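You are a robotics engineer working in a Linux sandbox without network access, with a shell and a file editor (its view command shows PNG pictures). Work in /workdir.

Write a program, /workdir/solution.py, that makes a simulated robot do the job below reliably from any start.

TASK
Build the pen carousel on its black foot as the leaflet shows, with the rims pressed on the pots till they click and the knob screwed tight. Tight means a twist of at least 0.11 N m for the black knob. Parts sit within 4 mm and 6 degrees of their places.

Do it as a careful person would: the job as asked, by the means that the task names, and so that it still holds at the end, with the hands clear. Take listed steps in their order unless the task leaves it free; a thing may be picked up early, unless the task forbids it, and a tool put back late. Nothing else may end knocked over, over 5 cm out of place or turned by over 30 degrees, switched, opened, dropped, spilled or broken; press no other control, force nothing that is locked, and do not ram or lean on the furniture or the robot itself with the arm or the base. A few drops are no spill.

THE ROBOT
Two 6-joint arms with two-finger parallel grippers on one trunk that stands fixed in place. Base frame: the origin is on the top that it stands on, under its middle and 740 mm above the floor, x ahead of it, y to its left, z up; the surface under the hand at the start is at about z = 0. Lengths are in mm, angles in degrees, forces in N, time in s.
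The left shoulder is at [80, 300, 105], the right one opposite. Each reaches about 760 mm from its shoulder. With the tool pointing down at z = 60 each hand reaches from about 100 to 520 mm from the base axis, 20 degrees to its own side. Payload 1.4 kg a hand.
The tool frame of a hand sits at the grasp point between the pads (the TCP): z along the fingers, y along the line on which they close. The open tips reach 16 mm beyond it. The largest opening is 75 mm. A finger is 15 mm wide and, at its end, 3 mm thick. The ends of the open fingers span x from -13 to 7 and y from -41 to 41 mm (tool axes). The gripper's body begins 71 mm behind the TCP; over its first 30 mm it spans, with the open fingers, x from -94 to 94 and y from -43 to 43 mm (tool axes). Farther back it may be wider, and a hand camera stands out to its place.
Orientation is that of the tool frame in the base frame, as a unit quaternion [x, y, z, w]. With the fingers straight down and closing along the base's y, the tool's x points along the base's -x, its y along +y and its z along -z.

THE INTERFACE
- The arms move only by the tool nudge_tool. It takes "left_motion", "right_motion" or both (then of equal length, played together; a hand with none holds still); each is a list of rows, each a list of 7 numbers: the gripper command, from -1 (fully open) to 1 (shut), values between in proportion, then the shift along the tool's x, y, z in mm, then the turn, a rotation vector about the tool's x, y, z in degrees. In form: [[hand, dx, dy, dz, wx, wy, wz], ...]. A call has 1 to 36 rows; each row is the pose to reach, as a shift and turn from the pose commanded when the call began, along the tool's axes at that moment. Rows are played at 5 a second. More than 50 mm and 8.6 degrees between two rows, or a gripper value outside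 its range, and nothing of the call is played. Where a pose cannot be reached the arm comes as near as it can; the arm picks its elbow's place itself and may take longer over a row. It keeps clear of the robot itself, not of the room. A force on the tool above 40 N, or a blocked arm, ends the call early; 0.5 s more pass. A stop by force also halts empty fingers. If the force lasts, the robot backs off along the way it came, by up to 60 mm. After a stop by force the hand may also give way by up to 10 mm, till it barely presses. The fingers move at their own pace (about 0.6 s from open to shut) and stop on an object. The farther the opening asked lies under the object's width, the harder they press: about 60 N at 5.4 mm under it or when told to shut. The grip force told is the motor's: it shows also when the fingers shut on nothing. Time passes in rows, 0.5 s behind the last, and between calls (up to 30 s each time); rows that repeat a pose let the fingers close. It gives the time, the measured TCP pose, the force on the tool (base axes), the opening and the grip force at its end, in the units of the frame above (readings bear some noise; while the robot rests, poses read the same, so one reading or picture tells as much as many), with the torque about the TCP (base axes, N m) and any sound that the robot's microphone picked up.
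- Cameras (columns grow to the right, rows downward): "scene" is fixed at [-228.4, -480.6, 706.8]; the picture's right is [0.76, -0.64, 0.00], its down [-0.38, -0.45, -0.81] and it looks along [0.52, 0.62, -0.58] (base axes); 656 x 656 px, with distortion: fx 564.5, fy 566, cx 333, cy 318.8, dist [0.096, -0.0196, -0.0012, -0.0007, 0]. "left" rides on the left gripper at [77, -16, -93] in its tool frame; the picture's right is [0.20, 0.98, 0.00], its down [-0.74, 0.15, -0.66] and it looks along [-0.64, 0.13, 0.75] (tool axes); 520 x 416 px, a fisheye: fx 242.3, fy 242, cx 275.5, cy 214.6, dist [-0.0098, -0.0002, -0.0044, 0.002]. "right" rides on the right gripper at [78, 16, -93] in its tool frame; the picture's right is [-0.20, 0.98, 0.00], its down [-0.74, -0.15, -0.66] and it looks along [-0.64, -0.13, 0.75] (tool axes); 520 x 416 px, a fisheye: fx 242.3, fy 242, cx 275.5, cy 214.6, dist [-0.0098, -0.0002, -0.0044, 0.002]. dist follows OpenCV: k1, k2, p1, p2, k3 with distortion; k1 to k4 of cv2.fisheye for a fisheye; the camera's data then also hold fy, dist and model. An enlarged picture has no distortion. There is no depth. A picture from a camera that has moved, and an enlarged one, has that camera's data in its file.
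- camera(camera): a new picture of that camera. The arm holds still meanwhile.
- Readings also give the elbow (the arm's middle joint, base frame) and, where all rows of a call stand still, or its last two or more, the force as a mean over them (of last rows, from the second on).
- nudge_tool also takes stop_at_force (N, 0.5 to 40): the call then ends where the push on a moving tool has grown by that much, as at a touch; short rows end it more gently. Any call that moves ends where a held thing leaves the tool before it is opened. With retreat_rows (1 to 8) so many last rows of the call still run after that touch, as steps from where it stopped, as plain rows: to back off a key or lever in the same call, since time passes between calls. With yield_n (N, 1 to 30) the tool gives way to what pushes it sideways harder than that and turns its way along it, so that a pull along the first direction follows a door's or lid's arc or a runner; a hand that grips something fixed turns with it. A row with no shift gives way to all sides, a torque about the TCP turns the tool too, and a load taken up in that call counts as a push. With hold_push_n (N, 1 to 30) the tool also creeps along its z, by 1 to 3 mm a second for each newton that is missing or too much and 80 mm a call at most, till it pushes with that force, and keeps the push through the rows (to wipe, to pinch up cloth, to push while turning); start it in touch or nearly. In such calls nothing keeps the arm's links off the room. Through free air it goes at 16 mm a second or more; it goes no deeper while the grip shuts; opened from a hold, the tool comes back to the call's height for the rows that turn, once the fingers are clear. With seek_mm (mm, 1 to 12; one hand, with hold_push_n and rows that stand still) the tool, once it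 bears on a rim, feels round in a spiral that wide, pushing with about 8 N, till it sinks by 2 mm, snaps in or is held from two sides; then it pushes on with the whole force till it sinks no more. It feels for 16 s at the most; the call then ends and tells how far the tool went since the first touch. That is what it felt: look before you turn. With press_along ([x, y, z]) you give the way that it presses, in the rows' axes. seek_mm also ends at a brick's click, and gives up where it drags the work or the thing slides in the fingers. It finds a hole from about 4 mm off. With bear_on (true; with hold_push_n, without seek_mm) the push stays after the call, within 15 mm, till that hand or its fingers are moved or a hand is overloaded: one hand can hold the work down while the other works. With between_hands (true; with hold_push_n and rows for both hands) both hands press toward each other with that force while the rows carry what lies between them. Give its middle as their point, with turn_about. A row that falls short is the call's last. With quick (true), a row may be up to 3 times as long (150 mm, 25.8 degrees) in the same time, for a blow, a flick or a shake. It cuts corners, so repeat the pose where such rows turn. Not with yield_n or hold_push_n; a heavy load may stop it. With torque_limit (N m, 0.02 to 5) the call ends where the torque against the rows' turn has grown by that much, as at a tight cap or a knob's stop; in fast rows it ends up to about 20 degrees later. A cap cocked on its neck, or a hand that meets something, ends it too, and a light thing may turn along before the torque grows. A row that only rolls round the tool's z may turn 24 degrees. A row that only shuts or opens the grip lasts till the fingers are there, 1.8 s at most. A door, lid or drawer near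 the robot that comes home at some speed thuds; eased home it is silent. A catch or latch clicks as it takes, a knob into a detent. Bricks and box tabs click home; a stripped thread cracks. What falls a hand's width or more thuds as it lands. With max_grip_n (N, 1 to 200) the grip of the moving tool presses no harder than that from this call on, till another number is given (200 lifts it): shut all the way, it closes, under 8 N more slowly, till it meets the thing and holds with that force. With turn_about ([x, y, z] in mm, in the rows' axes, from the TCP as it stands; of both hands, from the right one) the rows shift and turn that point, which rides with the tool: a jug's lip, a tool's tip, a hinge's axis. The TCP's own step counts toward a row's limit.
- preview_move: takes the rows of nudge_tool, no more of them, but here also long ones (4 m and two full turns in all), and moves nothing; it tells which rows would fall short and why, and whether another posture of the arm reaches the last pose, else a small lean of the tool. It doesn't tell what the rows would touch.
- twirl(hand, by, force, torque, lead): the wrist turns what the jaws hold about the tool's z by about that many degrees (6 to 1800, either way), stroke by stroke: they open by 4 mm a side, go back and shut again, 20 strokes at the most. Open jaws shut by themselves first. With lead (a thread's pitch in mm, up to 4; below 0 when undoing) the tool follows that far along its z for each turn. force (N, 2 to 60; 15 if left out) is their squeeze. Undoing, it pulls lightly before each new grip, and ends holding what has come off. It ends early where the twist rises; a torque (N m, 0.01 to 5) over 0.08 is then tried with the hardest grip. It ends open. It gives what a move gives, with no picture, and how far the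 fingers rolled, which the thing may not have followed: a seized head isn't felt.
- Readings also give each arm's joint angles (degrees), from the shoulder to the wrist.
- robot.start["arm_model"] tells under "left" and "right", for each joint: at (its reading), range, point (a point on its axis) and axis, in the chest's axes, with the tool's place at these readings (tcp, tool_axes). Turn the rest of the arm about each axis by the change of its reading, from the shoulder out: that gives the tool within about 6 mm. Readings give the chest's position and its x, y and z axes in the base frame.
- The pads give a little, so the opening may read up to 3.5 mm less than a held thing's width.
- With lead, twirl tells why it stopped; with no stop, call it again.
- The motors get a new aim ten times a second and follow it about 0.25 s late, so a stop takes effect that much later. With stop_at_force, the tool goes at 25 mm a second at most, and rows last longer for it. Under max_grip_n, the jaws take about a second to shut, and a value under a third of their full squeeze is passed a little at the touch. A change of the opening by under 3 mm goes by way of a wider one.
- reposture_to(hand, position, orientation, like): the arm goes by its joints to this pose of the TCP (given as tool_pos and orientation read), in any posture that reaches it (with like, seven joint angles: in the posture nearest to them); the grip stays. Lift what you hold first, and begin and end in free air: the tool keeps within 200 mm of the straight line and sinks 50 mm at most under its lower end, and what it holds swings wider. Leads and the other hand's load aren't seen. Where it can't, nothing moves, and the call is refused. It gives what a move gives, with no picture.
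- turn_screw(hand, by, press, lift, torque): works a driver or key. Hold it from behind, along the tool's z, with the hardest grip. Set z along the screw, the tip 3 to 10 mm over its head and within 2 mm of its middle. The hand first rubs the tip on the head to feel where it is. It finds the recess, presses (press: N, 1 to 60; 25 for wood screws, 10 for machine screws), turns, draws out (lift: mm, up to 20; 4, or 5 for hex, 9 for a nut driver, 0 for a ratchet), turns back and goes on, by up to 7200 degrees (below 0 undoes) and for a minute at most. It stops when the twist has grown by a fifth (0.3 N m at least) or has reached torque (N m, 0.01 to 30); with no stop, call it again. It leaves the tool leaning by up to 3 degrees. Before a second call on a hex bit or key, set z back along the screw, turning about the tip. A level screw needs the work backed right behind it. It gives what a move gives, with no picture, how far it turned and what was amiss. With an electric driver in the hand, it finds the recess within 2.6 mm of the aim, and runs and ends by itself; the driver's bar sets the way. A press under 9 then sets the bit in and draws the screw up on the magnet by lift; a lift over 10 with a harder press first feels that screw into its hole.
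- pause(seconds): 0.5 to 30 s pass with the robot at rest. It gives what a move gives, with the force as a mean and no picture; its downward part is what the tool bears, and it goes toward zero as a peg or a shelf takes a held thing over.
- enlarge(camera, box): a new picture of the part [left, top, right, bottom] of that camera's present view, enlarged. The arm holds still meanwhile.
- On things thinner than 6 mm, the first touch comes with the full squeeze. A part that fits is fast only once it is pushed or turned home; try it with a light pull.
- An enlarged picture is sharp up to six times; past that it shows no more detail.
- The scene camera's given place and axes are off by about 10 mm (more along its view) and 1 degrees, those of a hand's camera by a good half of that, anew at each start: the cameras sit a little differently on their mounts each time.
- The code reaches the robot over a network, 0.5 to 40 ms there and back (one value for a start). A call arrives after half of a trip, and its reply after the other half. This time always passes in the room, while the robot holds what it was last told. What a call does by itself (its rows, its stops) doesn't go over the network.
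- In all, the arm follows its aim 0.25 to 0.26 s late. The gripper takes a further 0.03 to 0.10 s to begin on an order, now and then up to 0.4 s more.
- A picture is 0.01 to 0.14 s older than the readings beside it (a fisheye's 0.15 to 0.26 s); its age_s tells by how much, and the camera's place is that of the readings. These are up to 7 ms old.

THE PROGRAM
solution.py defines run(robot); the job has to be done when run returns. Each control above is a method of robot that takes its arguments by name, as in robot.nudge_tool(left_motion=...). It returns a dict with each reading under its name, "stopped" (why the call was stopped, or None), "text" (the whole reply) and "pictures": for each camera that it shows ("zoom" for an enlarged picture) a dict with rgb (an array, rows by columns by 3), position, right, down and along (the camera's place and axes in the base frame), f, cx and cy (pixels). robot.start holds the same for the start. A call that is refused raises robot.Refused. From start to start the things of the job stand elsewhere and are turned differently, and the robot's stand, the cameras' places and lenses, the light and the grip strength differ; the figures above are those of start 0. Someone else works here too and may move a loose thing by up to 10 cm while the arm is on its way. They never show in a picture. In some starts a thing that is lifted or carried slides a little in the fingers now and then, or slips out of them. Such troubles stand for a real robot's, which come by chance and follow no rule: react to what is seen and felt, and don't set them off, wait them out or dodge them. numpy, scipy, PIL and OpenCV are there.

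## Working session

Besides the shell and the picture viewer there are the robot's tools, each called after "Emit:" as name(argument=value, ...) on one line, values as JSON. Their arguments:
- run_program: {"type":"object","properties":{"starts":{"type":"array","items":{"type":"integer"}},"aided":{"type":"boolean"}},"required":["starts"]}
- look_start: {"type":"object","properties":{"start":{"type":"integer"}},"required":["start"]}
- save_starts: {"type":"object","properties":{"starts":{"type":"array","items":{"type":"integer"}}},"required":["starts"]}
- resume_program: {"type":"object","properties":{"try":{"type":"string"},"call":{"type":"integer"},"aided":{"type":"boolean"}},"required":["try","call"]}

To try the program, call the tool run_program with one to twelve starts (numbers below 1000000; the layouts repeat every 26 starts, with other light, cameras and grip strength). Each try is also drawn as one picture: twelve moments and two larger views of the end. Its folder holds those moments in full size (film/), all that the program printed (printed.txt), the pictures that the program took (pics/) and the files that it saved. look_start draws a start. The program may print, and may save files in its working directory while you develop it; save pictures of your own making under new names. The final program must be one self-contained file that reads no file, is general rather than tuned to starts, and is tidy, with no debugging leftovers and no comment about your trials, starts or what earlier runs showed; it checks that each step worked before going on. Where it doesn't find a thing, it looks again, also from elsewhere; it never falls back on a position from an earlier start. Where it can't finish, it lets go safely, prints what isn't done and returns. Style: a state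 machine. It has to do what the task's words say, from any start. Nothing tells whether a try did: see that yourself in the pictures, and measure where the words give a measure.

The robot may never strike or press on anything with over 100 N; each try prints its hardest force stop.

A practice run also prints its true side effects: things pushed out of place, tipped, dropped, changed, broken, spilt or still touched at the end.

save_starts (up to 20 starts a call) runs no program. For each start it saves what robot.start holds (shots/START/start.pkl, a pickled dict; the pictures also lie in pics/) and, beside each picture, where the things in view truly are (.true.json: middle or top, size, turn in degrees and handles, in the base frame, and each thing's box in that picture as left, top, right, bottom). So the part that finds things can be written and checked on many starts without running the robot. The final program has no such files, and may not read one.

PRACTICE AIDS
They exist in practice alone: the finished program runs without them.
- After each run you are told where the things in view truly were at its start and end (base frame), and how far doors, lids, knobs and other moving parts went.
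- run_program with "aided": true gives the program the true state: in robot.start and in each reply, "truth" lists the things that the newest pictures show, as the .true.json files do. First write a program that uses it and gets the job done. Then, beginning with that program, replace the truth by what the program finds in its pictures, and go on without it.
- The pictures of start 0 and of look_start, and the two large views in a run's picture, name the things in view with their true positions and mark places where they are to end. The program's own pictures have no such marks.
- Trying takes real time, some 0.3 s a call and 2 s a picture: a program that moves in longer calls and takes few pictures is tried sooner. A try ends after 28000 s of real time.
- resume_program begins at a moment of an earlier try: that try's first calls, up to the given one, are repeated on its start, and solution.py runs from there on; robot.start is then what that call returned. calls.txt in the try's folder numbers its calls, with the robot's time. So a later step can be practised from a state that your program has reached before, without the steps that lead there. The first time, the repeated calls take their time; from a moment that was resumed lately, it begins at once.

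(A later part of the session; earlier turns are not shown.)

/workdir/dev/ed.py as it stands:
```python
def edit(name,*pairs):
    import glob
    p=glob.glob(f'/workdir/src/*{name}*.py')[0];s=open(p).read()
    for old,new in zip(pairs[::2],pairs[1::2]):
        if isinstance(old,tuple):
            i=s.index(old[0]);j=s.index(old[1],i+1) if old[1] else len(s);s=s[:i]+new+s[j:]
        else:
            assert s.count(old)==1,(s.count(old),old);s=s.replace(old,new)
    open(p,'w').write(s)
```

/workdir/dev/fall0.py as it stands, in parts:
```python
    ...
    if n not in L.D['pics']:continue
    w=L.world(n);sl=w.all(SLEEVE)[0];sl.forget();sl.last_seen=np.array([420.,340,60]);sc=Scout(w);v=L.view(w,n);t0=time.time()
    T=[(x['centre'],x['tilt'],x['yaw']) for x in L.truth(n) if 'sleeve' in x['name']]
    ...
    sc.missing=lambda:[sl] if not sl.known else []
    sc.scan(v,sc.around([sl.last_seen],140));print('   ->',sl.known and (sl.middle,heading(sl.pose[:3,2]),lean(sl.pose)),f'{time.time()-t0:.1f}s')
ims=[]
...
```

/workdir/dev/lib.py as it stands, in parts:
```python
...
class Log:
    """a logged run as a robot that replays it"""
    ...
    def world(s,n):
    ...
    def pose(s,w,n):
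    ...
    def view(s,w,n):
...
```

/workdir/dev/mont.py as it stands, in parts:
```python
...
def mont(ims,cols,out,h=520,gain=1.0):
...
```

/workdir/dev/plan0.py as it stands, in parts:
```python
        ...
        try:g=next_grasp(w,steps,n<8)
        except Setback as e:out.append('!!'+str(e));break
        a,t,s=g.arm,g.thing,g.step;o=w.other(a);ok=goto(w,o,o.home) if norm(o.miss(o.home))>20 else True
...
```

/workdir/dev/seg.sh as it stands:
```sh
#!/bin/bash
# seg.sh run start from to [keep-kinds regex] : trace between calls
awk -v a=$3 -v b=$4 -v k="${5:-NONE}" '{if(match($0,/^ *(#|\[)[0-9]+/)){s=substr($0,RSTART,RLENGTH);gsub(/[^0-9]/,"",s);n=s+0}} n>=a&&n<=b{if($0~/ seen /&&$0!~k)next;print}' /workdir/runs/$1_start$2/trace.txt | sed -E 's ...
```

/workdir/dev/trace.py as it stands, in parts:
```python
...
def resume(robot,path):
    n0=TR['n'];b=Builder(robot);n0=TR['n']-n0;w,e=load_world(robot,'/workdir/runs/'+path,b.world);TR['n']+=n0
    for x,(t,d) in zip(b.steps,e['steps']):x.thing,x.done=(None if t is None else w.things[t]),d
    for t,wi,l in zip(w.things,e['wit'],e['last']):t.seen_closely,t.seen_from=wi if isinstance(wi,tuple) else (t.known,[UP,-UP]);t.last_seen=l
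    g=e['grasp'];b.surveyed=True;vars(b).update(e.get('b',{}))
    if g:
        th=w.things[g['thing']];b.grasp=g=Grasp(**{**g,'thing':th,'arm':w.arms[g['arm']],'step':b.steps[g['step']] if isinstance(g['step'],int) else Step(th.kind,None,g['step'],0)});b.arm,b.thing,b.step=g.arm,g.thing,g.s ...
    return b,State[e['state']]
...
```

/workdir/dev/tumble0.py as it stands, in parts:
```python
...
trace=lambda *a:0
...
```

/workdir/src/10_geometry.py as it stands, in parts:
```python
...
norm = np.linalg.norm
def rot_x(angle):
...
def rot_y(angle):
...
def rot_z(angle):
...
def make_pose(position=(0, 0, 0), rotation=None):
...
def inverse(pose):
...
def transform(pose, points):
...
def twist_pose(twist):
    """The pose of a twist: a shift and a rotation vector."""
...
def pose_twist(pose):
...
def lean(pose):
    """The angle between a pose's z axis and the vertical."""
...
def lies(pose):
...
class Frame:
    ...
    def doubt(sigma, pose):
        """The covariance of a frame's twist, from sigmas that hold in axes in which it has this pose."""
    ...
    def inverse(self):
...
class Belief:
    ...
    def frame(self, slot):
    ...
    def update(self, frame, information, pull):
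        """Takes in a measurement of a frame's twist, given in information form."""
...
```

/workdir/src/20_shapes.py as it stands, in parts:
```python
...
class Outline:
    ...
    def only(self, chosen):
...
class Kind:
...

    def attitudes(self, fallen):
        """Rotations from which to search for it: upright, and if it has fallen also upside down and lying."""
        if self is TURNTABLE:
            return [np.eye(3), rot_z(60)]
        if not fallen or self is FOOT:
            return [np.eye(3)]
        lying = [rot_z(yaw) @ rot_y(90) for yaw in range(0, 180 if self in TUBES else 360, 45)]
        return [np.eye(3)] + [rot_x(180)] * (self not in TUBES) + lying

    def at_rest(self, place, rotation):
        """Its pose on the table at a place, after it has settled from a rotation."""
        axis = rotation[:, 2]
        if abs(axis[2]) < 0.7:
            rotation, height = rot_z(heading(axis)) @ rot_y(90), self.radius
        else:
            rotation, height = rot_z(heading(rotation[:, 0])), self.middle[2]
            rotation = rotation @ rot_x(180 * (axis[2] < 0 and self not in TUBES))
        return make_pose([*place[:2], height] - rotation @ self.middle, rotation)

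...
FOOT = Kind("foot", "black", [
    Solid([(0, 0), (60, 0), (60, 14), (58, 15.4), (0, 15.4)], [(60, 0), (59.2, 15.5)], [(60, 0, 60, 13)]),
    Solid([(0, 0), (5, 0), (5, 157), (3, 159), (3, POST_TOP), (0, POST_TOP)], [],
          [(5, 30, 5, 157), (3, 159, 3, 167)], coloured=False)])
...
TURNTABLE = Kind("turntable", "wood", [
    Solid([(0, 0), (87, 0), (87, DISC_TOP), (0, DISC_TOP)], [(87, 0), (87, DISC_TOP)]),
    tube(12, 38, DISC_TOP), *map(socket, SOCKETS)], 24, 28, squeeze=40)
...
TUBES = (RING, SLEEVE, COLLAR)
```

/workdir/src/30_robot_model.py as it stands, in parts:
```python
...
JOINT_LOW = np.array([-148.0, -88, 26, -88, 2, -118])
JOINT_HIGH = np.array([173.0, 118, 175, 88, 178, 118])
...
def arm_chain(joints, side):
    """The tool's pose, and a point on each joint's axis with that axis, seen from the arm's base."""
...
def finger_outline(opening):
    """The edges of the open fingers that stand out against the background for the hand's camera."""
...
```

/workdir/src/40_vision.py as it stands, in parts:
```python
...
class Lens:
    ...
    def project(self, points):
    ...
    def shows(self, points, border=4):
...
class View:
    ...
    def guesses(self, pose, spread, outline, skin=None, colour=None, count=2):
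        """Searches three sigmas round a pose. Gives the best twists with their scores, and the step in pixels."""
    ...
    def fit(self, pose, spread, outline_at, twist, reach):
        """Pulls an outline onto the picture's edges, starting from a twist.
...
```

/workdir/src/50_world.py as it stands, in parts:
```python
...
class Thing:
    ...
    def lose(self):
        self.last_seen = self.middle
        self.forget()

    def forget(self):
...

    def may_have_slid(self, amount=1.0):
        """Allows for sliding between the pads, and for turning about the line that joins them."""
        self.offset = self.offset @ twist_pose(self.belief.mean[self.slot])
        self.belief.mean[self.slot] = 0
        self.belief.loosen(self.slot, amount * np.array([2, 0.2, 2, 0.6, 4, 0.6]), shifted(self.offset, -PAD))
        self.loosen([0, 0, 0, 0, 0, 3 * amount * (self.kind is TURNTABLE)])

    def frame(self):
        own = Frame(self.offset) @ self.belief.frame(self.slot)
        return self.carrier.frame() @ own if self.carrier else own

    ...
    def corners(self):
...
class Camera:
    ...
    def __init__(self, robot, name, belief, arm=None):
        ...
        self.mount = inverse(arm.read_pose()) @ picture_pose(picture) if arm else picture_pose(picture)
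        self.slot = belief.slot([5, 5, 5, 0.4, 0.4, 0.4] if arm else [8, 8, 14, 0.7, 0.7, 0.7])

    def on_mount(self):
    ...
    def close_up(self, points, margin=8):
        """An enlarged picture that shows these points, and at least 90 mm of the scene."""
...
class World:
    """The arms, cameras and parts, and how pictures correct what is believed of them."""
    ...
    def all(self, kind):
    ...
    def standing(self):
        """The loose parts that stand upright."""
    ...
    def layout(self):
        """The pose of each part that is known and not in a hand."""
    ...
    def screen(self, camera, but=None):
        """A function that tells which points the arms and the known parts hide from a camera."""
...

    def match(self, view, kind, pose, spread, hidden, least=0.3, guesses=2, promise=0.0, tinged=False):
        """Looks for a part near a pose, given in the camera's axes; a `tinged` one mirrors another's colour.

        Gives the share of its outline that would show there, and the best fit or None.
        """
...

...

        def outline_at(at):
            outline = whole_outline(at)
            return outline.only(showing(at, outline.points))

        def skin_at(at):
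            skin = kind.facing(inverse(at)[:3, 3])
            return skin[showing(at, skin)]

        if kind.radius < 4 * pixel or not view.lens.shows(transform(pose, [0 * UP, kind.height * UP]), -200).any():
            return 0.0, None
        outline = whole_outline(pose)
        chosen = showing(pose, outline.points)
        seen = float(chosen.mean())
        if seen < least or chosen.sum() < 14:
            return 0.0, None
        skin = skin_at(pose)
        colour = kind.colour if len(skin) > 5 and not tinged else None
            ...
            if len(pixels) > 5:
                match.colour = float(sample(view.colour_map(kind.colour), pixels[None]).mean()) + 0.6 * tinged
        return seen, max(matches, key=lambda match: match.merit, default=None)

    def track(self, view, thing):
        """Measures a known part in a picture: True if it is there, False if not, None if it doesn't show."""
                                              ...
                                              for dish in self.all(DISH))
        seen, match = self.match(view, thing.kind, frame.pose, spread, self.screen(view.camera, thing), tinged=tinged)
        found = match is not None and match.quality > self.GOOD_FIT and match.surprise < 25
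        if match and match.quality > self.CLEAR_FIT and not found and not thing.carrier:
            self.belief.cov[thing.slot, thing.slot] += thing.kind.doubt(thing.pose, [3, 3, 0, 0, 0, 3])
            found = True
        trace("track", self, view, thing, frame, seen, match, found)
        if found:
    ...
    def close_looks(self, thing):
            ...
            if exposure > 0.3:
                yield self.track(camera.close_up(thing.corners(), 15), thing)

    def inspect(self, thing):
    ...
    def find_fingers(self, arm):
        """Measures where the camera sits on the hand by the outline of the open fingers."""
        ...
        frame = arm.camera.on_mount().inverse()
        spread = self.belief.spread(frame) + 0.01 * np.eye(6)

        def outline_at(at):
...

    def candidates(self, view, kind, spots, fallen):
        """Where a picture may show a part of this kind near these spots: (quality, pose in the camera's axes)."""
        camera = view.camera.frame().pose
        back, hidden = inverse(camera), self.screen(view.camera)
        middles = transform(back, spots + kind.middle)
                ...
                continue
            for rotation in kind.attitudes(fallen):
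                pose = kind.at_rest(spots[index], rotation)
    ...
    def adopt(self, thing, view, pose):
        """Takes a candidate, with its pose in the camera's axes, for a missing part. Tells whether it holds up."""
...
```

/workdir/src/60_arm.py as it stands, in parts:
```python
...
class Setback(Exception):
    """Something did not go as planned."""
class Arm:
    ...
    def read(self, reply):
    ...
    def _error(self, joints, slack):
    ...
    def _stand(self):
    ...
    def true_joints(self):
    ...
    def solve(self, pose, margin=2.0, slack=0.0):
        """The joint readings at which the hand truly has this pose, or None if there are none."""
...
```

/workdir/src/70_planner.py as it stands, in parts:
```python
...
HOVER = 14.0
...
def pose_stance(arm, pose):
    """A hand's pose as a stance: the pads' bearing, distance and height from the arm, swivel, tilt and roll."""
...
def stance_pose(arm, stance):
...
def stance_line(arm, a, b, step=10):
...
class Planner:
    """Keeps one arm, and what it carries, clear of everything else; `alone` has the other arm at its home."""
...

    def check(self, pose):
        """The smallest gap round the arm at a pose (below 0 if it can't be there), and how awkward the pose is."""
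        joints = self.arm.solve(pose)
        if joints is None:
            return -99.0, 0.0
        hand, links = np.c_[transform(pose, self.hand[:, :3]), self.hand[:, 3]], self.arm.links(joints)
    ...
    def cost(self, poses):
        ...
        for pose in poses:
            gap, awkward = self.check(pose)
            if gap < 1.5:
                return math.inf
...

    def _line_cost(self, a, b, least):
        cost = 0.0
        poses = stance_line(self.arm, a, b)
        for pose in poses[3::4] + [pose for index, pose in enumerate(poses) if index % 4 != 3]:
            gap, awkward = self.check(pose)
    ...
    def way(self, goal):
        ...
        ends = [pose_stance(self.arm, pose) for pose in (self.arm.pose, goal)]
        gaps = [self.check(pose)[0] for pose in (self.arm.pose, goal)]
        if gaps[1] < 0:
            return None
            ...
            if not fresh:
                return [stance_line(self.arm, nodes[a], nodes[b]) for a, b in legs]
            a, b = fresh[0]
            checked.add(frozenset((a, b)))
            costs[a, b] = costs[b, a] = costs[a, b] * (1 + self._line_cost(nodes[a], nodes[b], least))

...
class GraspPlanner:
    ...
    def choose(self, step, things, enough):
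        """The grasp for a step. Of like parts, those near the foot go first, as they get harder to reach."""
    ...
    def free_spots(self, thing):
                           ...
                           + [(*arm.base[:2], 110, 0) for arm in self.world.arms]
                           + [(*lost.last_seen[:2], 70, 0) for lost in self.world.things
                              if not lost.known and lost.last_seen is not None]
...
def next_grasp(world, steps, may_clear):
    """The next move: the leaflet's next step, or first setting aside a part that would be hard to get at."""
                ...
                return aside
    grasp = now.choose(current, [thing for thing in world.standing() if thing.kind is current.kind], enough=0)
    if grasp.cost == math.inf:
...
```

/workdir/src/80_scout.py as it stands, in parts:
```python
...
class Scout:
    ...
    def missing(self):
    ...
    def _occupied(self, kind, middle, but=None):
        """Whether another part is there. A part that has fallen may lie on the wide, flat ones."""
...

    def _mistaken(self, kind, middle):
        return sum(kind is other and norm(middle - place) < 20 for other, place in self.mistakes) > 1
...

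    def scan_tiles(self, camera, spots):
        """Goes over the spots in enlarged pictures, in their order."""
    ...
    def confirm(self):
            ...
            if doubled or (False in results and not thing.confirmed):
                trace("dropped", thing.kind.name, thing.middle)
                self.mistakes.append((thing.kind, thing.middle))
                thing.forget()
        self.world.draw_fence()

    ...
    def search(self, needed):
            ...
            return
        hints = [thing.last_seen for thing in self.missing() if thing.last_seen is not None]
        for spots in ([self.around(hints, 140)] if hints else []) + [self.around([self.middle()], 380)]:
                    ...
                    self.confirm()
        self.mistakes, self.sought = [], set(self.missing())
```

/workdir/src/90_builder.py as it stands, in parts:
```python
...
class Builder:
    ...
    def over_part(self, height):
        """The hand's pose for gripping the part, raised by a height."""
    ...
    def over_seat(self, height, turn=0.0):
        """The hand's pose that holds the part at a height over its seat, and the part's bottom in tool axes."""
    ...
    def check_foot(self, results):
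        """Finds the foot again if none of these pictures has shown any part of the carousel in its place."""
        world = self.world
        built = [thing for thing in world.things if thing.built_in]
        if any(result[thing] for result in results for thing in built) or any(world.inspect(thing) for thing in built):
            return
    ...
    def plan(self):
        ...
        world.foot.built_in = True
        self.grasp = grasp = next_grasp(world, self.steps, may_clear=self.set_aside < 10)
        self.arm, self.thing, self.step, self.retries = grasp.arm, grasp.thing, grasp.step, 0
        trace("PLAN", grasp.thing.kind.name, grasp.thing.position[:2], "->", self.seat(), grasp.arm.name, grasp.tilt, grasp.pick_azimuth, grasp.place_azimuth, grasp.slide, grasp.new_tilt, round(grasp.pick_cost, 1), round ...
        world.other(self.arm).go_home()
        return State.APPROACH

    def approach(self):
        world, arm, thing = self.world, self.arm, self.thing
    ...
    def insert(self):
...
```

```bash
cd /workdir && python3 dev/ov.py 022_start32 3 480 7 8 9 && cp /tmp/m.png /tmp/a.png && grep -n "camera\|enlarge" runs/022_start28/calls.txt | sed -n 1,60p | awk '{printf "%s ", $1}' | sed 's/[0-9]*://g'; dev/seg.sh 022 28 0 60 NONE | grep -v found | head -40; dev/seg.sh 022 32 6 9 . | head -20
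```

```text
3 6 7 8 9 10 11 12 13 14 15 16 17 19 20 22 23 26 27 29 30 32 33 36 37 38 39 40 41 42 43 44 45 46 47 48 49 50 51 52 53 54 55 56 57 58 59 60 61 62 63 64 65 66 67 68 69 70 71 72 #0 STATE START
 fingers left (0.99, array([-5.76, -2.62, 1.86, 0.3 , 0.24, -0.33]))
 fingers right (0.65, array([7.89, -4.45, -0.82, -0.45, 0.67, -0.19]))
#6 STATE SURVEY
 #17 travel left [-40.2 295. 245. 0. 35. -0. ] [21]
 #20 travel left [-59.84 240. 215. 20. 22. -0. ] [14]
 #23 travel left [0. 175. 245. 0. 35. -0.] [20, 18]
 #27 travel right [45.5 295. 245. 0. 35. -0. ] [23]
 #30 travel right [65.63 240. 215. -20. 22. -0. ] [16]
 #33 travel right [0. 175. 245. 0. 35. -0.] [21, 19]
#49 STATE PLAN
#6 STATE SURVEY
 #7 found blue ring [110.64 145.94 4.85] 0 0.98
 [7] scene blue ring seen 1.00 sup 0.98 col 0.98 sur 0.0 tw [0.9 1.9 -2. -0.1 0. 0. ] 
 #7 found foot [275.02 90.95 2.78] 0 0.72
 [7] scene foot seen 0.40 sup 0.89 col 1.00 sur 0.3 tw [1.9 2.4 -3.4 0.2 0.3 -0.1] 
 #7 found sleeve [137.89 244.51 34.25] 0 0.56
 [7] scene sleeve seen 0.67 sup 0.64 col 1.00 sur 0.1 tw [0.2 0.6 -0.5 -0.1 0.1 -0. ] 
 #8 found turntable [312.51 273.55 -4.23] 1 0.62
 [8] scene+ turntable seen 0.94 sup 0.62 col 0.99 sur 1.9 tw [8. 4.1 -6.7 -0.3 0.7 0.1] 
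```

View /tmp/a.png

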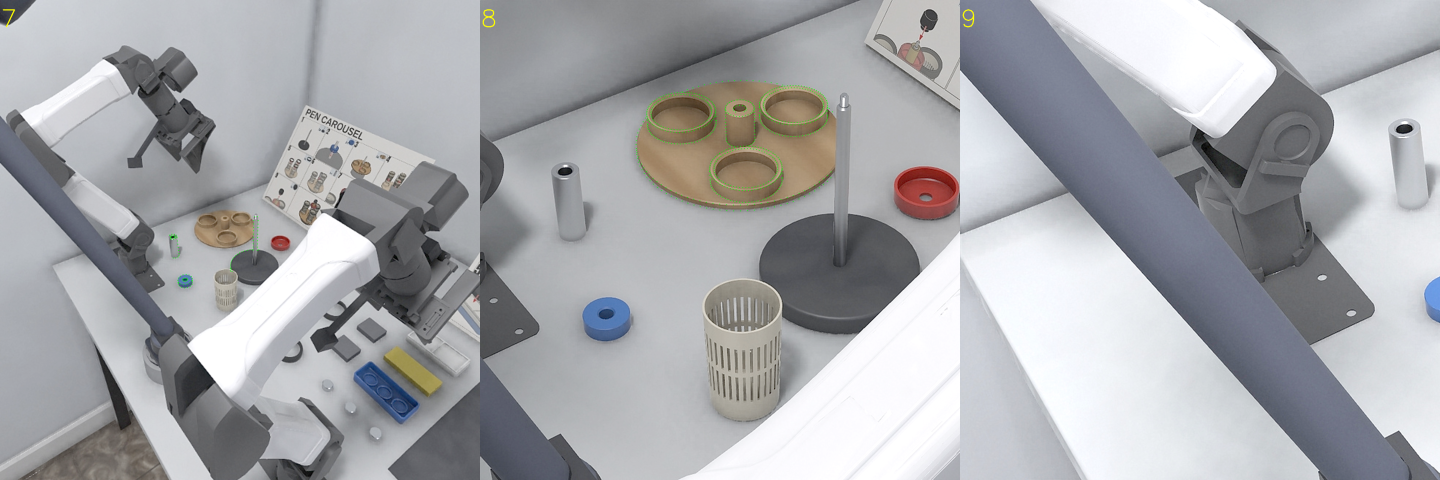

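```bash
cd /workdir && grep -h "  fingers" runs/02[12]_*/trace.txt | awk '{print $3}' | tr -d '(,' | sort -n | tr '\n' ' '; cat > /tmp/f.py <<'EOF'
exec(open('/workdir/dev/lib.py').read())
L=Log('022_start28');w=L.world(49);L.pose(w,6);a=w.arms[1];v=L.view(w,6);im=cv2.imdecode(L.D['pics'][6],1);im=(255*np.clip(im/np.percentile(im,97),0,1)**.6).astype(np.uint8);S=2;im=cv2.resize(im,None,fx=S,fy=S)
o=finger_outline(a.opening);print(pose_twist(a.camera.mount@inverse(a.camera.on_mount().pose)))
for P,c in((inverse(a.camera.mount)@twist_pose(np.array([7.89,-4.45,-0.82,-0.45,0.67,-0.19])),(0,255,0)),):
    for p in v.lens.project(transform(P,o.points)):cv2.circle(im,tuple(np.round(((p+.5)*S-.5)*16).astype(int)),24,c,-1,cv2.LINE_AA,4)
mont([im],1,'/tmp/m.png',640)
# way failures
for run,n in(('022_start31',97),('022_start26',146),('022_start32',187)):
    L=Log(run);cks=sorted(int(f.split('ck')[-1][:-4]) for f in glob.glob(f'/workdir/runs/{run}/ck*.pkl'));ck=[c for c in cks if c>=n][0]
    b,s=resume(L,f'{run}/ck{ck}.pkl');a=b.arm;w=b.world
    if '32' in run:a=w.arms[1];goal=a.home
    else:goal=b.over_seat(HOVER)[0]
    P=Planner(w,a,a.opening,w.layout(),load=a.load)
    print(run,ck,s,"from",pose_stance(a,a.pose),P.check(a.pose),a.joints,"to",pose_stance(a,goal),P.check(goal),a.solve(goal,-20))
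EOF
python3 /tmp/f.py
```

```text
0.65 0.94 0.94 0.95 0.96 0.96 0.96 0.97 0.97 0.97 0.97 0.97 0.97 0.97 0.97 0.98 0.98 0.98 0.98 0.98 0.99 0.99 0.99 0.99 0.99 0.99 0.99 0.99 0.99 1.0 1.0 1.0 1.0 1.0 1.0 1.0 [ 8.45 -4.24 -1.69 -0.18  0.5  -0.05]
022_start31 103 State.RECOVER from [-44.11 493.98  56.37 -74.52  37.89   0.07] (np.float64(22.678334736493603), 0.0) [ 35.7   48.89  50.73  73.75  51.4  -83.19] to [ -13.44  372.73   95.85 -106.56  -52.     -0.  ] (np.float64(16.782316142823497), 0.0) [ 39.62  27.98  97.7   65.27 139.99 -76.68]
022_start26 146 State.RECOVER from [-18.8  354.88  55.67  11.98  37.77   0.01] (np.float64(21.463082949015046), 0.0) [ 22.57  -2.61 127.15  20.54  97.12  11.99] to [-19.71 420.97  96.64 109.71 -52.     0.  ] (np.float64(37.01428238799768), 0.0) [-2.27 33.93 88.78 63.01 36.1  85.07]
022_start32 187 State.RECOVER from [  36.27  321.31  108.64 -111.58  -51.45    0.26] (np.float64(16.786526577991104), 0.0) [  5.55  15.79 111.5   64.31  37.68  77.2 ] to [ 20.15 175.   245.     0.    35.     0.  ] (np.float64(16.93699772760698), 0.029191328633796518) [ 20.   -33.34 100.86  78.97  88.76   0.95]
```

View /tmp/m.png

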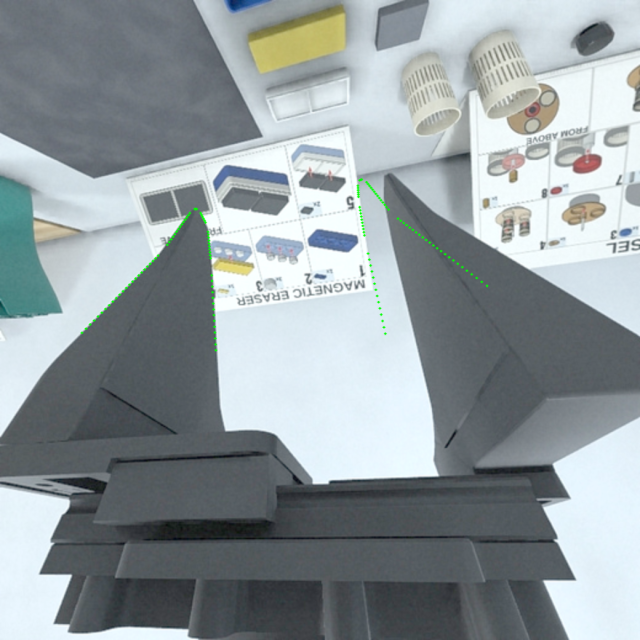

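```bash
cd /workdir && cat > /tmp/f.py <<'EOF'
exec(open('/workdir/dev/lib.py').read())
L=Log('022_start28');w=World(L);L.pose(w,6);a=w.arms[1];view=L.view(w,6)
outline=finger_outline(a.opening);frame=a.camera.on_mount().inverse();print(a.opening)
for k in (1,2):
    spread=k*w.belief.spread(frame)+0.01*np.eye(6)
    starts,step=view.guesses(frame.pose,spread,outline,count=14);print(step)
    for tw,sc in starts:
        m=view.fit(frame.pose,spread,lambda at:outline,tw,1.6*step);print(round(sc,2),tw,round(m.support,2),m.twist)
EOF
python3 /tmp/f.py; grep -h "  fingers" runs/0{18,21,22}_*/trace.txt | sed 's/.*array(\[//; s/\])).*//' | python3 -c "
import sys,numpy as np
A=np.array([[float(x) for x in l.split(',')] for l in sys.stdin]);print(A.std(0),abs(A).max(0));print(np.sort(np.linalg.norm(A[:,:3],axis=1)).round(1));print(np.linalg.eigh(np.cov(A[:,:3].T)))"
```

```text
74.9
4.440098837431885
0.31 [11.04 -3.34 -1.92  1.98  0.04 -1.67] 0.63 [ 8.59 -4.03 -0.82  0.32  0.12 -0.36]
0.29 [ 7.24 -2.27 -6.33 -1.88  0.04  1.78] 0.65 [ 8.   -4.32 -0.85 -0.24  0.51 -0.13]
0.28 [13.6   5.24 -5.65 -0.02  0.07 -0.01] 0.66 [13.59  5.08 -7.52 -0.65 -0.92  0.75]
0.24 [ 3.45 -4.38  3.36 -1.89  0.09  1.78] 0.65 [ 7.86 -4.48 -0.81 -0.48  0.69 -0.19]
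0.22 [15.5  -3.04  2.87  0.04  0.16  0.06] 0.41 [14.81 -3.59  9.67 -0.37  0.2   0.35]
0.21 [16.24 -3.41 10.68  0.03  0.23  0.06] 0.43 [15.51 -3.66 10.82 -0.68  0.74  0.63]
0.21 [ 4.02 -8.36 10.86  0.06  0.13  0.08] 0.58 [ 5.6  -6.73  4.06  0.06  0.4  -0.44]
0.2 [ 4.13  9.29  5.21 -0.1   0.08 -0.09] 0.56 [7.63 7.56 0.57 0.15 0.15 0.06]
0.19 [ -0.18 -11.35   6.01   0.1    0.05   0.11] 0.52 [ 3.21 -9.02  8.67  0.34  0.33 -0.58]
0.18 [ 7.92 -7.94 -5.69  2.03 -0.02 -1.63] 0.58 [ 5.62 -6.73  4.11  0.1   0.39 -0.44]
0.18 [ 0.3  10.32 15.08 -0.14  0.13 -0.12] 0.55 [-0.08 11.27 14.76 -0.34  0.31  0.32]
0.17 [  2.79  -2.57 -11.13   0.05  -0.07   0.04] 0.43 [ 3.35 -4.1  -3.28 -0.27  0.33  0.48]
0.17 [ 6.06 -2.14 13.55 -0.    0.17  0.02] 0.4 [ 5.06 -2.43 10.51 -0.26 -0.15  0.54]
0.17 [10.85  4.66  5.3  -0.05  0.14 -0.03] 0.67 [13.62  5.07 -7.58 -0.63 -0.9   0.76]
6.500748707884026
0.42 [ 16.87   3.18 -11.95   0.02   0.04   0.02] 0.99 [ 16.68   3.39 -15.1    0.25  -0.1   -0.13]
0.3 [ 8.27 -4.41 -1.44  0.06  0.06  0.06] 0.65 [ 8.19 -4.32 -1.05 -0.35  0.6  -0.22]
0.22 [  7.56   3.52 -22.2    0.02  -0.13   0.01] 0.42 [  9.92   3.31 -23.3    0.34  -0.51  -0.35]
0.21 [ 2.73 -7.51 12.75  0.05  0.13  0.07] 0.65 [ 8.19 -4.31 -1.04 -0.33  0.6  -0.21]
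0.2 [ 12.3   -3.56 -17.47   0.09  -0.04   0.08] 0.66 [ 8.01 -4.67 -1.18 -1.03  1.06 -0.5 ]
0.2 [-4.19 12.98 16.82 -0.17  0.11 -0.16] 0.54 [-0.35 11.45 15.31 -0.25  0.42  0.54]
0.2 [17.58 -4.75  8.81  0.05  0.23  0.08] 0.42 [15.66 -3.63 10.73 -0.71  0.89  0.63]
0.2 [11.26  4.69  2.5  -0.04  0.12 -0.02] 0.67 [13.57  5.09 -7.59 -0.65 -1.01  0.8 ]
0.18 [ -7.39 -17.35  21.42   0.12   0.12   0.13] 0.45 [ -4.   -15.95  21.88   0.37   0.7   -1.13]
0.17 [26.17  2.84 -1.7   0.01  0.21  0.03] 0.34 [27.05  3.71 -1.06  0.01  0.53  0.41]
0.16 [ -4.14  -3.96 -15.11   0.07  -0.17   0.05] 0.34 [-1.26 -4.17 -9.43  0.07  0.13  0.32]
0.15 [ 5.72  1.6  16.69 -0.05  0.19 -0.02] 0.4 [ 7.27 -1.33 18.99  1.49  1.58 -0.72]
0.15 [ -1.85 -14.25   7.23   0.12   0.05   0.13] 0.53 [ 3.29 -9.11  8.62  0.2   0.39 -0.79]
0.15 [23.18 -6.27 -5.65  0.1   0.15  0.12] 0.32 [24.1  -6.35 -9.18  0.04  0.13  0.48]
[5.31353759 4.00468233 5.35021819 0.29849594 0.30726589 0.3123822 ] [12.21  9.17 13.77  0.7   0.67  0.92]
[ 2.2  3.1  3.4  3.4  3.6  3.8  4.6  4.7  4.9  5.   5.   5.3  5.3  6.1
  6.2  6.4  6.4  6.5  6.6  6.7  6.7  7.   7.   7.4  7.5  7.5  7.7  7.8
  8.   8.1  8.3  8.5  8.9  9.1  9.2  9.2  9.7 10.3 10.4 10.5 10.9 10.9
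 11.2 11.2 13.3 14.2 19.5 19.6]
EighResult(eigenvalues=array([11.51994662, 18.8491843 , 44.07784479]), eigenvectors=array([[ 0.59384082,  0.38615577, -0.70585891],
       [ 0.69160012, -0.69329479,  0.20256258],
       [ 0.4111476 ,  0.60846204,  0.67877212]]))
```

```bash
cd /workdir && dev/seg.sh 022 32 30 126 "rim" 120 | grep -E "rim|Setb" | awk '/MISS|Setb|found/{print;next}{n++}END{print n}' | tail -22; dev/seg.sh 022 27 108 130 "pot" 130 | grep -E "MISS|STATE|truth|Setb|PLAN|down"
```

```text
 #32 found rim [502.76 -181.67 5.99] 0 0.9
 #32 found rim [349.23 -111.43 6.28] 0 0.79
 #32 found rim [195.97 -130.08 6.52] 1 0.64
Setback: let fall
 #74 found rim [545.57 -142.26 -33.48] 178 0.69
 [74] scene+ rim seen 0.81 sup 0.39 col 0.81 sur 9.0 tw [-6.6 3.4 -0.3 5.6 14.5 0. ] MISS
 #74 found rim [545.64 -142.22 -33.53] 178 0.67
 [74] scene+ rim seen 0.81 sup 0.39 col 0.81 sur 9.0 tw [-5.9 3.1 0.3 5.6 14.6 0. ] MISS
 #74 found rim [483.92 -172.27 24.19] 92 0.62
 [76] left+ rim seen 0.82 sup 0.07 col 0.39 sur 0.2 tw [2.3 -0.1 -2.3 -0. -0. 0. ] MISS
 #83 found rim [479.11 -176.23 31.1 ] 85 0.63
 [85] left+ rim seen 0.77 sup 0.08 col 0.49 sur 0.2 tw [-2.4 -0.1 -2.2 -0. 0. 0. ] MISS
 #89 found rim [526.99 367.09 28.06] 86 0.8
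 [90] scene+ rim seen 1.00 sup 0.10 col 0.13 sur 0.9 tw [-0.1 2.9 -0.2 -0.1 0. 0. ] MISS
 #95 found rim [479.88 -48.39 6.51] 1 0.88
Setback: let fall
 [122] right rim seen 0.63 sup 0.81 col 0.00 sur 0.4 tw [0.2 0. -0.2 0.1 0.1 0. ] MISS
 [124] right+ rim seen 0.65 sup 0.36 col 0.20 sur 3.4 tw [0.4 0.6 -0.8 0.2 -0.1 -0. ] MISS
Setback: the rim is no longer where it was
45
#109 STATE CARRY
 truth pot 370 237 77 tilt 0 yaw 54 z 34 119 err 3.0 -0.7 0.8 lean 177.6 
#114 STATE LINE_UP
 truth pot 300 -28 46 tilt 80 yaw -150 z 3 89 err 0.1 -4.4 -2.7 lean 103.0 
 truth pot 300 -28 46 tilt 80 yaw -150 z 3 89 err 0.1 -4.4 -2.7 lean 103.0 
#116 STATE INSERT
 #117 down 0 1.0 [-1.13 -0.02 -0.52] [-1.5 -0.2 -0.3]
#117 STATE RELEASE
#119 STATE CHECK
 truth pot 300 -30 25 tilt 88 yaw -162 z -12 61 err -0.4 -3.9 -0.1 lean 94.3 
 truth foot 300 120 84 tilt 0 yaw -90 z 0 168 err 0.8 -1.9 -0.1 lean 0.3 
#120 STATE PLAN
 #120 PLAN TUMBLE pot [299.61 -33.85 24.91] 94 -> [300.46 -32.04 0. ] left 38 102.63 15 -52.0 3.1
#122 STATE APPROACH
 [126] scene+ pot seen 0.50 sup 0.47 col 0.95 sur 3.8 tw [-0. -0.2 0.1 0.4 -0.2 -0. ] MISS
 [128] left pot seen 1.00 sup 0.46 col 0.96 sur 5.0 tw [-0.8 -0.1 -0.5 -0.5 0. 0. ] MISS
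 [129] left+ pot seen 1.00 sup 0.31 col 0.96 sur 2.9 tw [0.6 -0.4 -0.3 0. 0.3 0. ] MISS
 [130] right+ pot seen 0.94 sup 0.48 col 0.98 sur 10.7 tw [0.6 -0.2 0.7 -0.7 -0.8 -0. ] MISS
Setback: the pot is no longer where it was
#130 STATE RECOVER
```

```bash
cd /workdir && python3 dev/ov.py 022_start32 3 400 122:rim 124 89:rim && cp /tmp/m.png /tmp/a.png; python3 dev/ov.py 022_start29 3 400 $(grep -B3 "rim is no longer" runs/022_start29/trace.txt | grep -oP "\[\K\d+(?=\].*rim.*MISS)" | tail -3); python3 -c "
import cv2,numpy as np
a,b=cv2.imread('/tmp/a.png'),cv2.imread('/tmp/m.png');w=max(a.shape[1],b.shape[1]);cv2.imwrite('/tmp/m.png',np.vstack([np.pad(x,((0,0),(0,w-x.shape[1]),(0,0))) for x in(a,b)]))"; grep -B6 "rim is no longer" runs/022_start29/trace.txt | grep "rim" | cut -c1-120
```

```text
      [79] scene+ rim seen 0.54 sup 0.72 col 1.00 sur 0.9 tw [ 0.1  0.3  0.   0.1 -0.   0. ] 
      [81] right+ rim seen 0.94 sup 0.64 col 0.97 sur 39.2 tw [-2.2 -3.4 -1.9  0.3 -0.3 -0. ] MISS
      [82] left+ rim seen 0.77 sup 0.24 col 0.95 sur 1.9 tw [ 0.6  0.4 -0.4  0.   0.   0. ] MISS
Setback: the rim is no longer where it was
      [127] scene+ rim seen 0.47 sup 0.71 col 1.00 sur 0.3 tw [-0.   0.1  0.   0.1 -0.  -0. ] 
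      [127] scene+ rim seen 0.70 sup 0.65 col 0.99 sur 0.3 tw [-0.1 -0.  -0.  -0.  -0.1  0. ] 
      [128] right+ rim seen 0.93 sup 0.26 col 0.95 sur 3.7 tw [ 0.4 -0.3 -0.5 -0.1  0.1  0. ] MISS
Setback: the rim is no longer where it was
      [153] scene+ rim seen 0.47 sup 0.73 col 1.00 sur 0.4 tw [-0.   0.1 -0.   0.1 -0.  -0. ] 
      [153] scene+ rim seen 0.67 sup 0.66 col 0.99 sur 0.3 tw [-0.1  0.  -0.  -0.  -0.1  0. ] 
      [154] right+ rim seen 1.00 sup 0.14 col 0.76 sur 0.4 tw [ 0.2  0.4  0.2 -0.  -0.   0. ] MISS
Setback: the rim is no longer where it was
```

View /tmp/m.png

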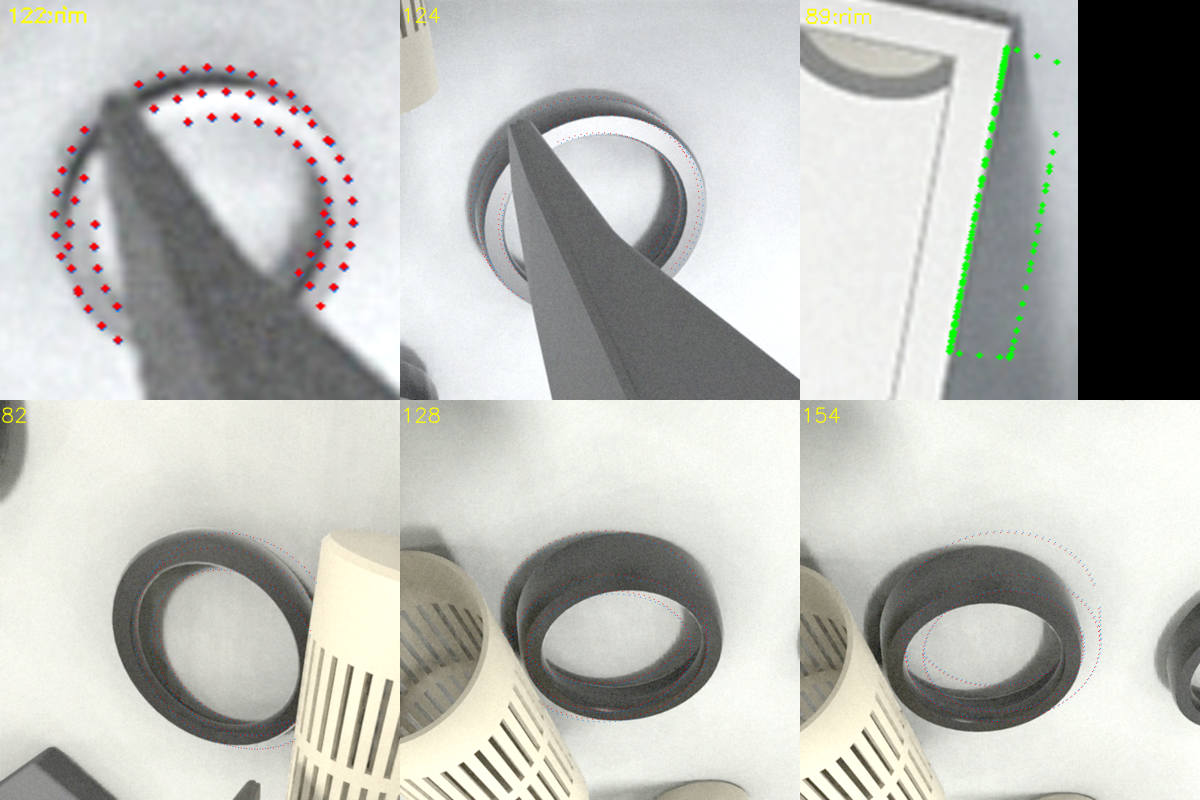

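```bash
cd /workdir && cat > /tmp/e.py <<'EOF'
import sys;sys.path.insert(0,'/workdir/dev')
from ed import edit
edit('shapes',
('    def attitudes(self','    def at_rest'),'''    def attitudes(self, last_seen):
        """Rotations from which to search for it. One that was lost may be upside down or, unless it is flat, lie."""
        if self is TURNTABLE:
            return [np.eye(3), rot_z(60)]
        if last_seen is None or self is FOOT:
            return [np.eye(3)]
        lying = [rot_z(yaw) @ rot_y(90) for yaw in range(0, 180 if self in TUBES else 360, 45)]
        return [np.eye(3)] + [rot_x(180)] * (self not in TUBES) + lying * int(self.height > self.radius or lies(last_seen))

''')
edit('world',
'''        self.last_seen = self.middle
''','''        self.last_seen = make_pose(self.middle, self.pose[:3, :3])
''',
'''    def may_have_slid(self''','''    def may_have_moved(self, distance):
        """Allows for a nudge on the table; a part that has fallen may also have settled."""
        settle = distance * (self.last_seen is not None)
        sigma = [distance, distance, settle / 2, settle, settle, distance]
        self.belief.cov[self.slot, self.slot] += self.kind.doubt(self.pose, sigma)

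    def may_have_slid(self''',
'''[5, 5, 5, 0.4, 0.4, 0.4] if arm else [8, 8, 14, 0.7, 0.7, 0.7]''','''[4.5, 4.5, 8, 0.4, 0.4, 0.4] if arm else [8, 8, 15, 0.7, 0.7, 0.7]''',
'''least=0.3, guesses=2, promise=0.0, tinged=False):
        """Looks for a part near a pose, given in the camera's axes; a `tinged` one mirrors another's colour.

''','''least=0.3, guesses=2, promise=0.0, tinged=False, trust=0.0):
        """Looks for a part near a pose, given in the camera's axes.

        A `tinged` one mirrors another's colour, and `trust` makes up for colour that is lost in glare.
''',
'''.mean()) + 0.6 * tinged''','''.mean()) + trust''',
'''        seen, match = self.match(view, thing.kind, frame.pose, spread, self.screen(view.camera, thing), tinged=tinged)
''','''        seen, match = self.match(view, thing.kind, frame.pose, spread, self.screen(view.camera, thing),
                                 tinged=tinged, trust=0.6 * (tinged or thing.confirmed))
''',
'''            self.belief.cov[thing.slot, thing.slot] += thing.kind.doubt(thing.pose, [3, 3, 0, 0, 0, 3])
''','''            thing.may_have_moved(3)
''',
'''                yield self.track(camera.close_up(thing.corners(), 15), thing)
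''','''                view = camera.close_up(thing.corners(), 15)
                found = self.track(view, thing)
                if found is False and not thing.carrier:
                    thing.may_have_moved(4)
                    found = self.track(view, thing)
                yield found
''',
('''        spread = self.belief.spread(frame) + 0.01 * np.eye(6)
''','''    def candidates'''),'''
        def outline_at(at):
            return outline.only(view.lens.shows(transform(at, outline.points)))

        for width in (1, 2, 4):
            spread = width * self.belief.spread(frame) + 0.01 * np.eye(6)
            starts, step = view.guesses(frame.pose, spread, outline, count=6)
            matches = [view.fit(frame.pose, spread, outline_at, twist, 1.6 * step) for twist, _ in starts]
            match = max(filter(None, matches), key=lambda match: match.support, default=None)
            trace("fingers", arm, match)
            if match and match.support > 0.8:
                self.belief.update(frame, match.information, match.pull)
                return True
        return False

''',
'''    def candidates(self, view, kind, spots, fallen):
        """Where a picture may show a part of this kind near these spots: (quality, pose in the camera's axes)."""
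        camera = view.camera.frame().pose
''','''    def candidates(self, view, thing, spots):
        """Where a picture may show a missing part near these spots: (quality, pose in the camera's axes)."""
        camera, kind, fallen = view.camera.frame().pose, thing.kind, thing.last_seen is not None
''',
'kind.attitudes(fallen)','kind.attitudes(thing.last_seen)')
edit('60_arm',
'''    def frame(self):
        joints = self.true_joints()''','''    def pose_at(self, joints):
        return self._stand() @ arm_chain(joints + self._error(joints, np.zeros(6)), self.side)[0]

    def frame(self):
        joints = self.true_joints()''')
edit('planner',
'lost.last_seen[:2], 70','lost.last_seen[:2, 3], 70',
'''    def check(self, pose):''','''    def check(self, pose, margin=2.0):''',
'''        joints = self.arm.solve(pose)
        if joints is None:
            return -99.0''','''        joints = self.arm.solve(pose, margin)
        if joints is None:
            return -99.0''',
'''    def _line_cost(self, a, b, least):
        cost = 0.0
        poses = stance_line(self.arm, a, b)
''','''    def _line(self, a, b):
        """Poses from one stance to another: straight if the joints allow that, else by turning each joint evenly."""
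        poses = stance_line(self.arm, a, b)
        if all(self.arm.solve(pose, 1) is not None for pose in poses):
            return poses
        start, end = (self.arm.solve(stance_pose(self.arm, stance), -90) for stance in (a, b))
        way = np.linspace(start, end, len(poses) + 1 + int(abs(end - start).max() / 6))[1:]
        return [self.arm.pose_at(joints) for joints in np.clip(way, JOINT_LOW + 1.5, JOINT_HIGH - 1.5)]

    def _line_cost(self, poses, least):
        cost = 0.0
''',
'''            gap, awkward = self.check(pose)
            if gap < least:''','''            gap, awkward = self.check(pose, 1)
            if gap < least:''',
'''        gaps = [self.check(pose)[0] for pose in (self.arm.pose, goal)]
''','''        gaps = self.check(self.arm.pose, -90)[0], self.check(goal, 1)[0]
''',
'''[stance_line(self.arm, nodes[a], nodes[b]) for a, b in legs]''','''[self._line(nodes[a], nodes[b]) for a, b in legs]''',
'''self._line_cost(nodes[a], nodes[b], least))''','''self._line_cost(self._line(nodes[a], nodes[b]), least))''')
edit('scout',
('    def _mistaken(self','    def scan_tiles'),'''    def _suspicion(self, kind, pose):
        """What a find loses in quality for not being upright, and for being like earlier ones that were wrong."""
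        return 0.05 * (lean(pose) > 45) + 0.15 * sum(
            kind is other and norm((pose - wrong)[:3, 3]) < 20 and pose[:3, 2] @ wrong[:3, 2] > 0.7
            for other, wrong in self.mistakes)

    def dismiss(self, thing):
        trace("dropped", thing.kind.name, thing.middle)
        self.mistakes.append((thing.kind, thing.pose))
        thing.forget()

    def scan(self, view, spots):
        """Takes the best candidates in a picture for the missing parts, first for those that were lost."""
        wanted = sorted(self.missing(), key=lambda thing: thing.last_seen is None)
        eye = view.camera.frame().pose
        found = [(quality - self._suspicion(kind, eye @ pose), kind, pose)
                 for kind, thing in {thing.kind: thing for thing in reversed(wanted)}.items()
                 for quality, pose in self.world.candidates(view, thing, spots)]
        for quality, kind, pose in sorted(found, key=lambda item: -item[0]):
            thing = next((thing for thing in wanted if thing.kind is kind and not thing.known), None)
            middle = transform(view.camera.frame().pose @ pose, kind.middle)
            if thing and quality > 0.45 and not self._occupied(kind, middle):
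                trace("found", kind.name, middle, round(lean(view.camera.frame().pose @ pose)), int(100 * quality))
                if not self.world.adopt(thing, view, pose):
                    thing.forget()

''',
'''                trace("dropped", thing.kind.name, thing.middle)
                self.mistakes.append((thing.kind, thing.middle))
                thing.forget()
''','''                self.dismiss(thing)
''',
'hints = [thing.last_seen for','hints = [thing.last_seen[:3, 3] for',
'''        self.mistakes, self.sought = [], set(self.missing())
''','''        self.sought = set(self.missing())
        if self.sought:
            self.mistakes = []
''')
edit('builder',
'''        self.grasp = grasp = next_grasp(world, self.steps, may_clear=self.set_aside < 10)
''','''        self.grasp = grasp = next_grasp(world, self.steps, may_clear=self.set_aside < 10)
        if grasp.cost == math.inf:
            for thing in world.all(current.kind):
                if thing.known and not thing.built_in:
                    self.scout.dismiss(thing)
            raise Setback(f"no hand can bring the {current.kind.name} to its place")
''',
'''        world = self.world
        current = next((step for step in self.steps if not step.done), None)
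''','''        world, self.arm = self.world, None
        current = next((step for step in self.steps if not step.done), None)
''')
edit('planner',('''    grasp = now.choose(current''',None),'''    return now.choose(current, [thing for thing in world.standing() if thing.kind is current.kind], enough=0)


''')
EOF
python3 /tmp/e.py && sed -i 's/t.last_seen=l$/t.last_seen=make_pose(l) if l is not None and l.ndim==1 else l/' dev/trace.py && sed -i "s/        except Setback as e:out.append('!!'+str(e));break/        finally:pass\n        if g.cost==math.inf:out.append('!!none');break/" dev/plan0.py && sed -i 's/sl.last_seen=np.array(\[420.,340,60\])/sl.last_seen=make_pose([420.,340,60])/; s/\[sl.last_seen\]/[sl.last_seen[:3,3]]/' dev/fall0.py && cat >> /tmp/f.py <<'EOF'
print(w.find_fingers.__name__)
for run,n in(('022_start31',97),('022_start26',146),('022_start32',187),('022_start31',86),('022_start29',122),('022_start29',100)):
    L=Log(run);cks=sorted(int(f.split('ck')[-1][:-4]) for f in glob.glob(f'/workdir/runs/{run}/ck*.pkl'));ck=[c for c in cks if c>=n][0]
    b,s=resume(L,f'{run}/ck{ck}.pkl');a=b.arm;w=b.world
    if '32' in run:a=w.arms[1];goal=a.home
    else:goal=b.over_seat(HOVER)[0] if a.load else b.over_part(32)
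    P=Planner(w,a,a.opening,w.layout(),load=a.load);t0=time.time();legs=P.way(goal);print(run,ck,s,legs and [len(l) for l in legs],time.time()-t0)
EOF
python3 /tmp/f.py | tail -6;  (python3 dev/tumble0.py 1 16 8 14 > /tmp/t1.txt 2>&1 & python3 dev/tumble0.py 2 16 2 7 > /tmp/t2.txt 2>&1; wait; cat /tmp/t1.txt /tmp/t2.txt)
```

```text
022_start31 103 State.RECOVER [39, 39] 1.323725700378418
022_start26 146 State.RECOVER [40] 0.08931398391723633
022_start32 187 State.RECOVER [55] 0.42807769775390625
022_start31 86 State.RECOVER None 0.0018329620361328125
022_start29 122 State.RECOVER [10, 51, 8] 1.047419548034668
022_start29 112 State.RECOVER [6, 29, 55] 1.0671730041503906
2 pot [431 -44] lean 90 room 41: l38>-52.0/1.8 gap21 2s
1 rim [206   8] lean 180 room 13: l-33>47.0/12.5 gap22 r47>-33.0/7.6 gap9 23s
6 blue ring [220 144] lean 90 room 2: l15>15/17.0 gap19 r47>-33.0/10.6 gap11 13s
6 sleeve [208 292] lean 90 room 52: l38>-42.0/5.3 gap22 3s
```

```bash
cd /workdir && grep -A60 "STATE FINISH" runs/021_start5/trace.txt | grep -v truth | cut -c1-120
```

```text
#583 t=982 STATE FINISH
  #583 t=982 travel left [ -2.52 175.   245.     0.    35.    -0.  ] [22]
      [585] scene+ turntable seen 0.66 sup 0.61 col 0.86 sur 10.9 tw [-1.2  1.3  0.2  0.1  0.3 -0.6] 
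      [586] left+ rim seen 0.97 sup 0.85 col 0.95 sur 5.0 tw [1.5 2.6 1.2 0.  0.  0.2] 
      [587] scene+ rim seen 0.93 sup 0.23 col 0.62 sur 4.1 tw [ 0.6 -0.4  0.1  0.   0.   0. ] MISS
      [588] right+ rim seen 0.90 sup 0.35 col 0.90 sur 3.3 tw [ 0.7 -0.4  0.1 -0.   0.   0. ] MISS
      [589] left+ rim seen 0.63 sup 0.07 col 0.69 sur 7.2 tw [-0.8  0.6 -0.7  0.1 -0.  -0.3] MISS
Not sure: the rim isn't seen in its place any more.
      [590] right+ rim seen 0.96 sup 0.81 col 0.91 sur 19.8 tw [-1.2  0.7 -1.2 -0.2 -0.2 -0.1] 
      [591] right+ sleeve seen 0.30 sup 0.88 col 1.00 sur 0.0 tw [-0.  0.  0. -0.  0. -0.] 
      [592] right+ dish seen 0.89 sup 0.76 col 1.00 sur 0.2 tw [-0.1 -0.1 -0.1  0.  -0.   0. ] 
      [593] left+ collar seen 0.58 sup 0.10 col 1.05 sur 0.4 tw [-0.1 -0.1  0.2  0.1 -0.1 -0. ] MISS
      [594] right+ collar seen 0.47 sup 0.50 col 1.35 sur 1.1 tw [ 0.2  0.1  0.3 -0.   0.  -0. ] MISS
Not sure: the collar isn't seen in its place any more.
      [595] scene+ knob seen 1.00 sup 0.84 col 1.00 sur 2.3 tw [ 0.1  0.2  0.2 -0.6 -0.2  0. ] 
real 1376 cpu 114 calls 595 t 985.0
```

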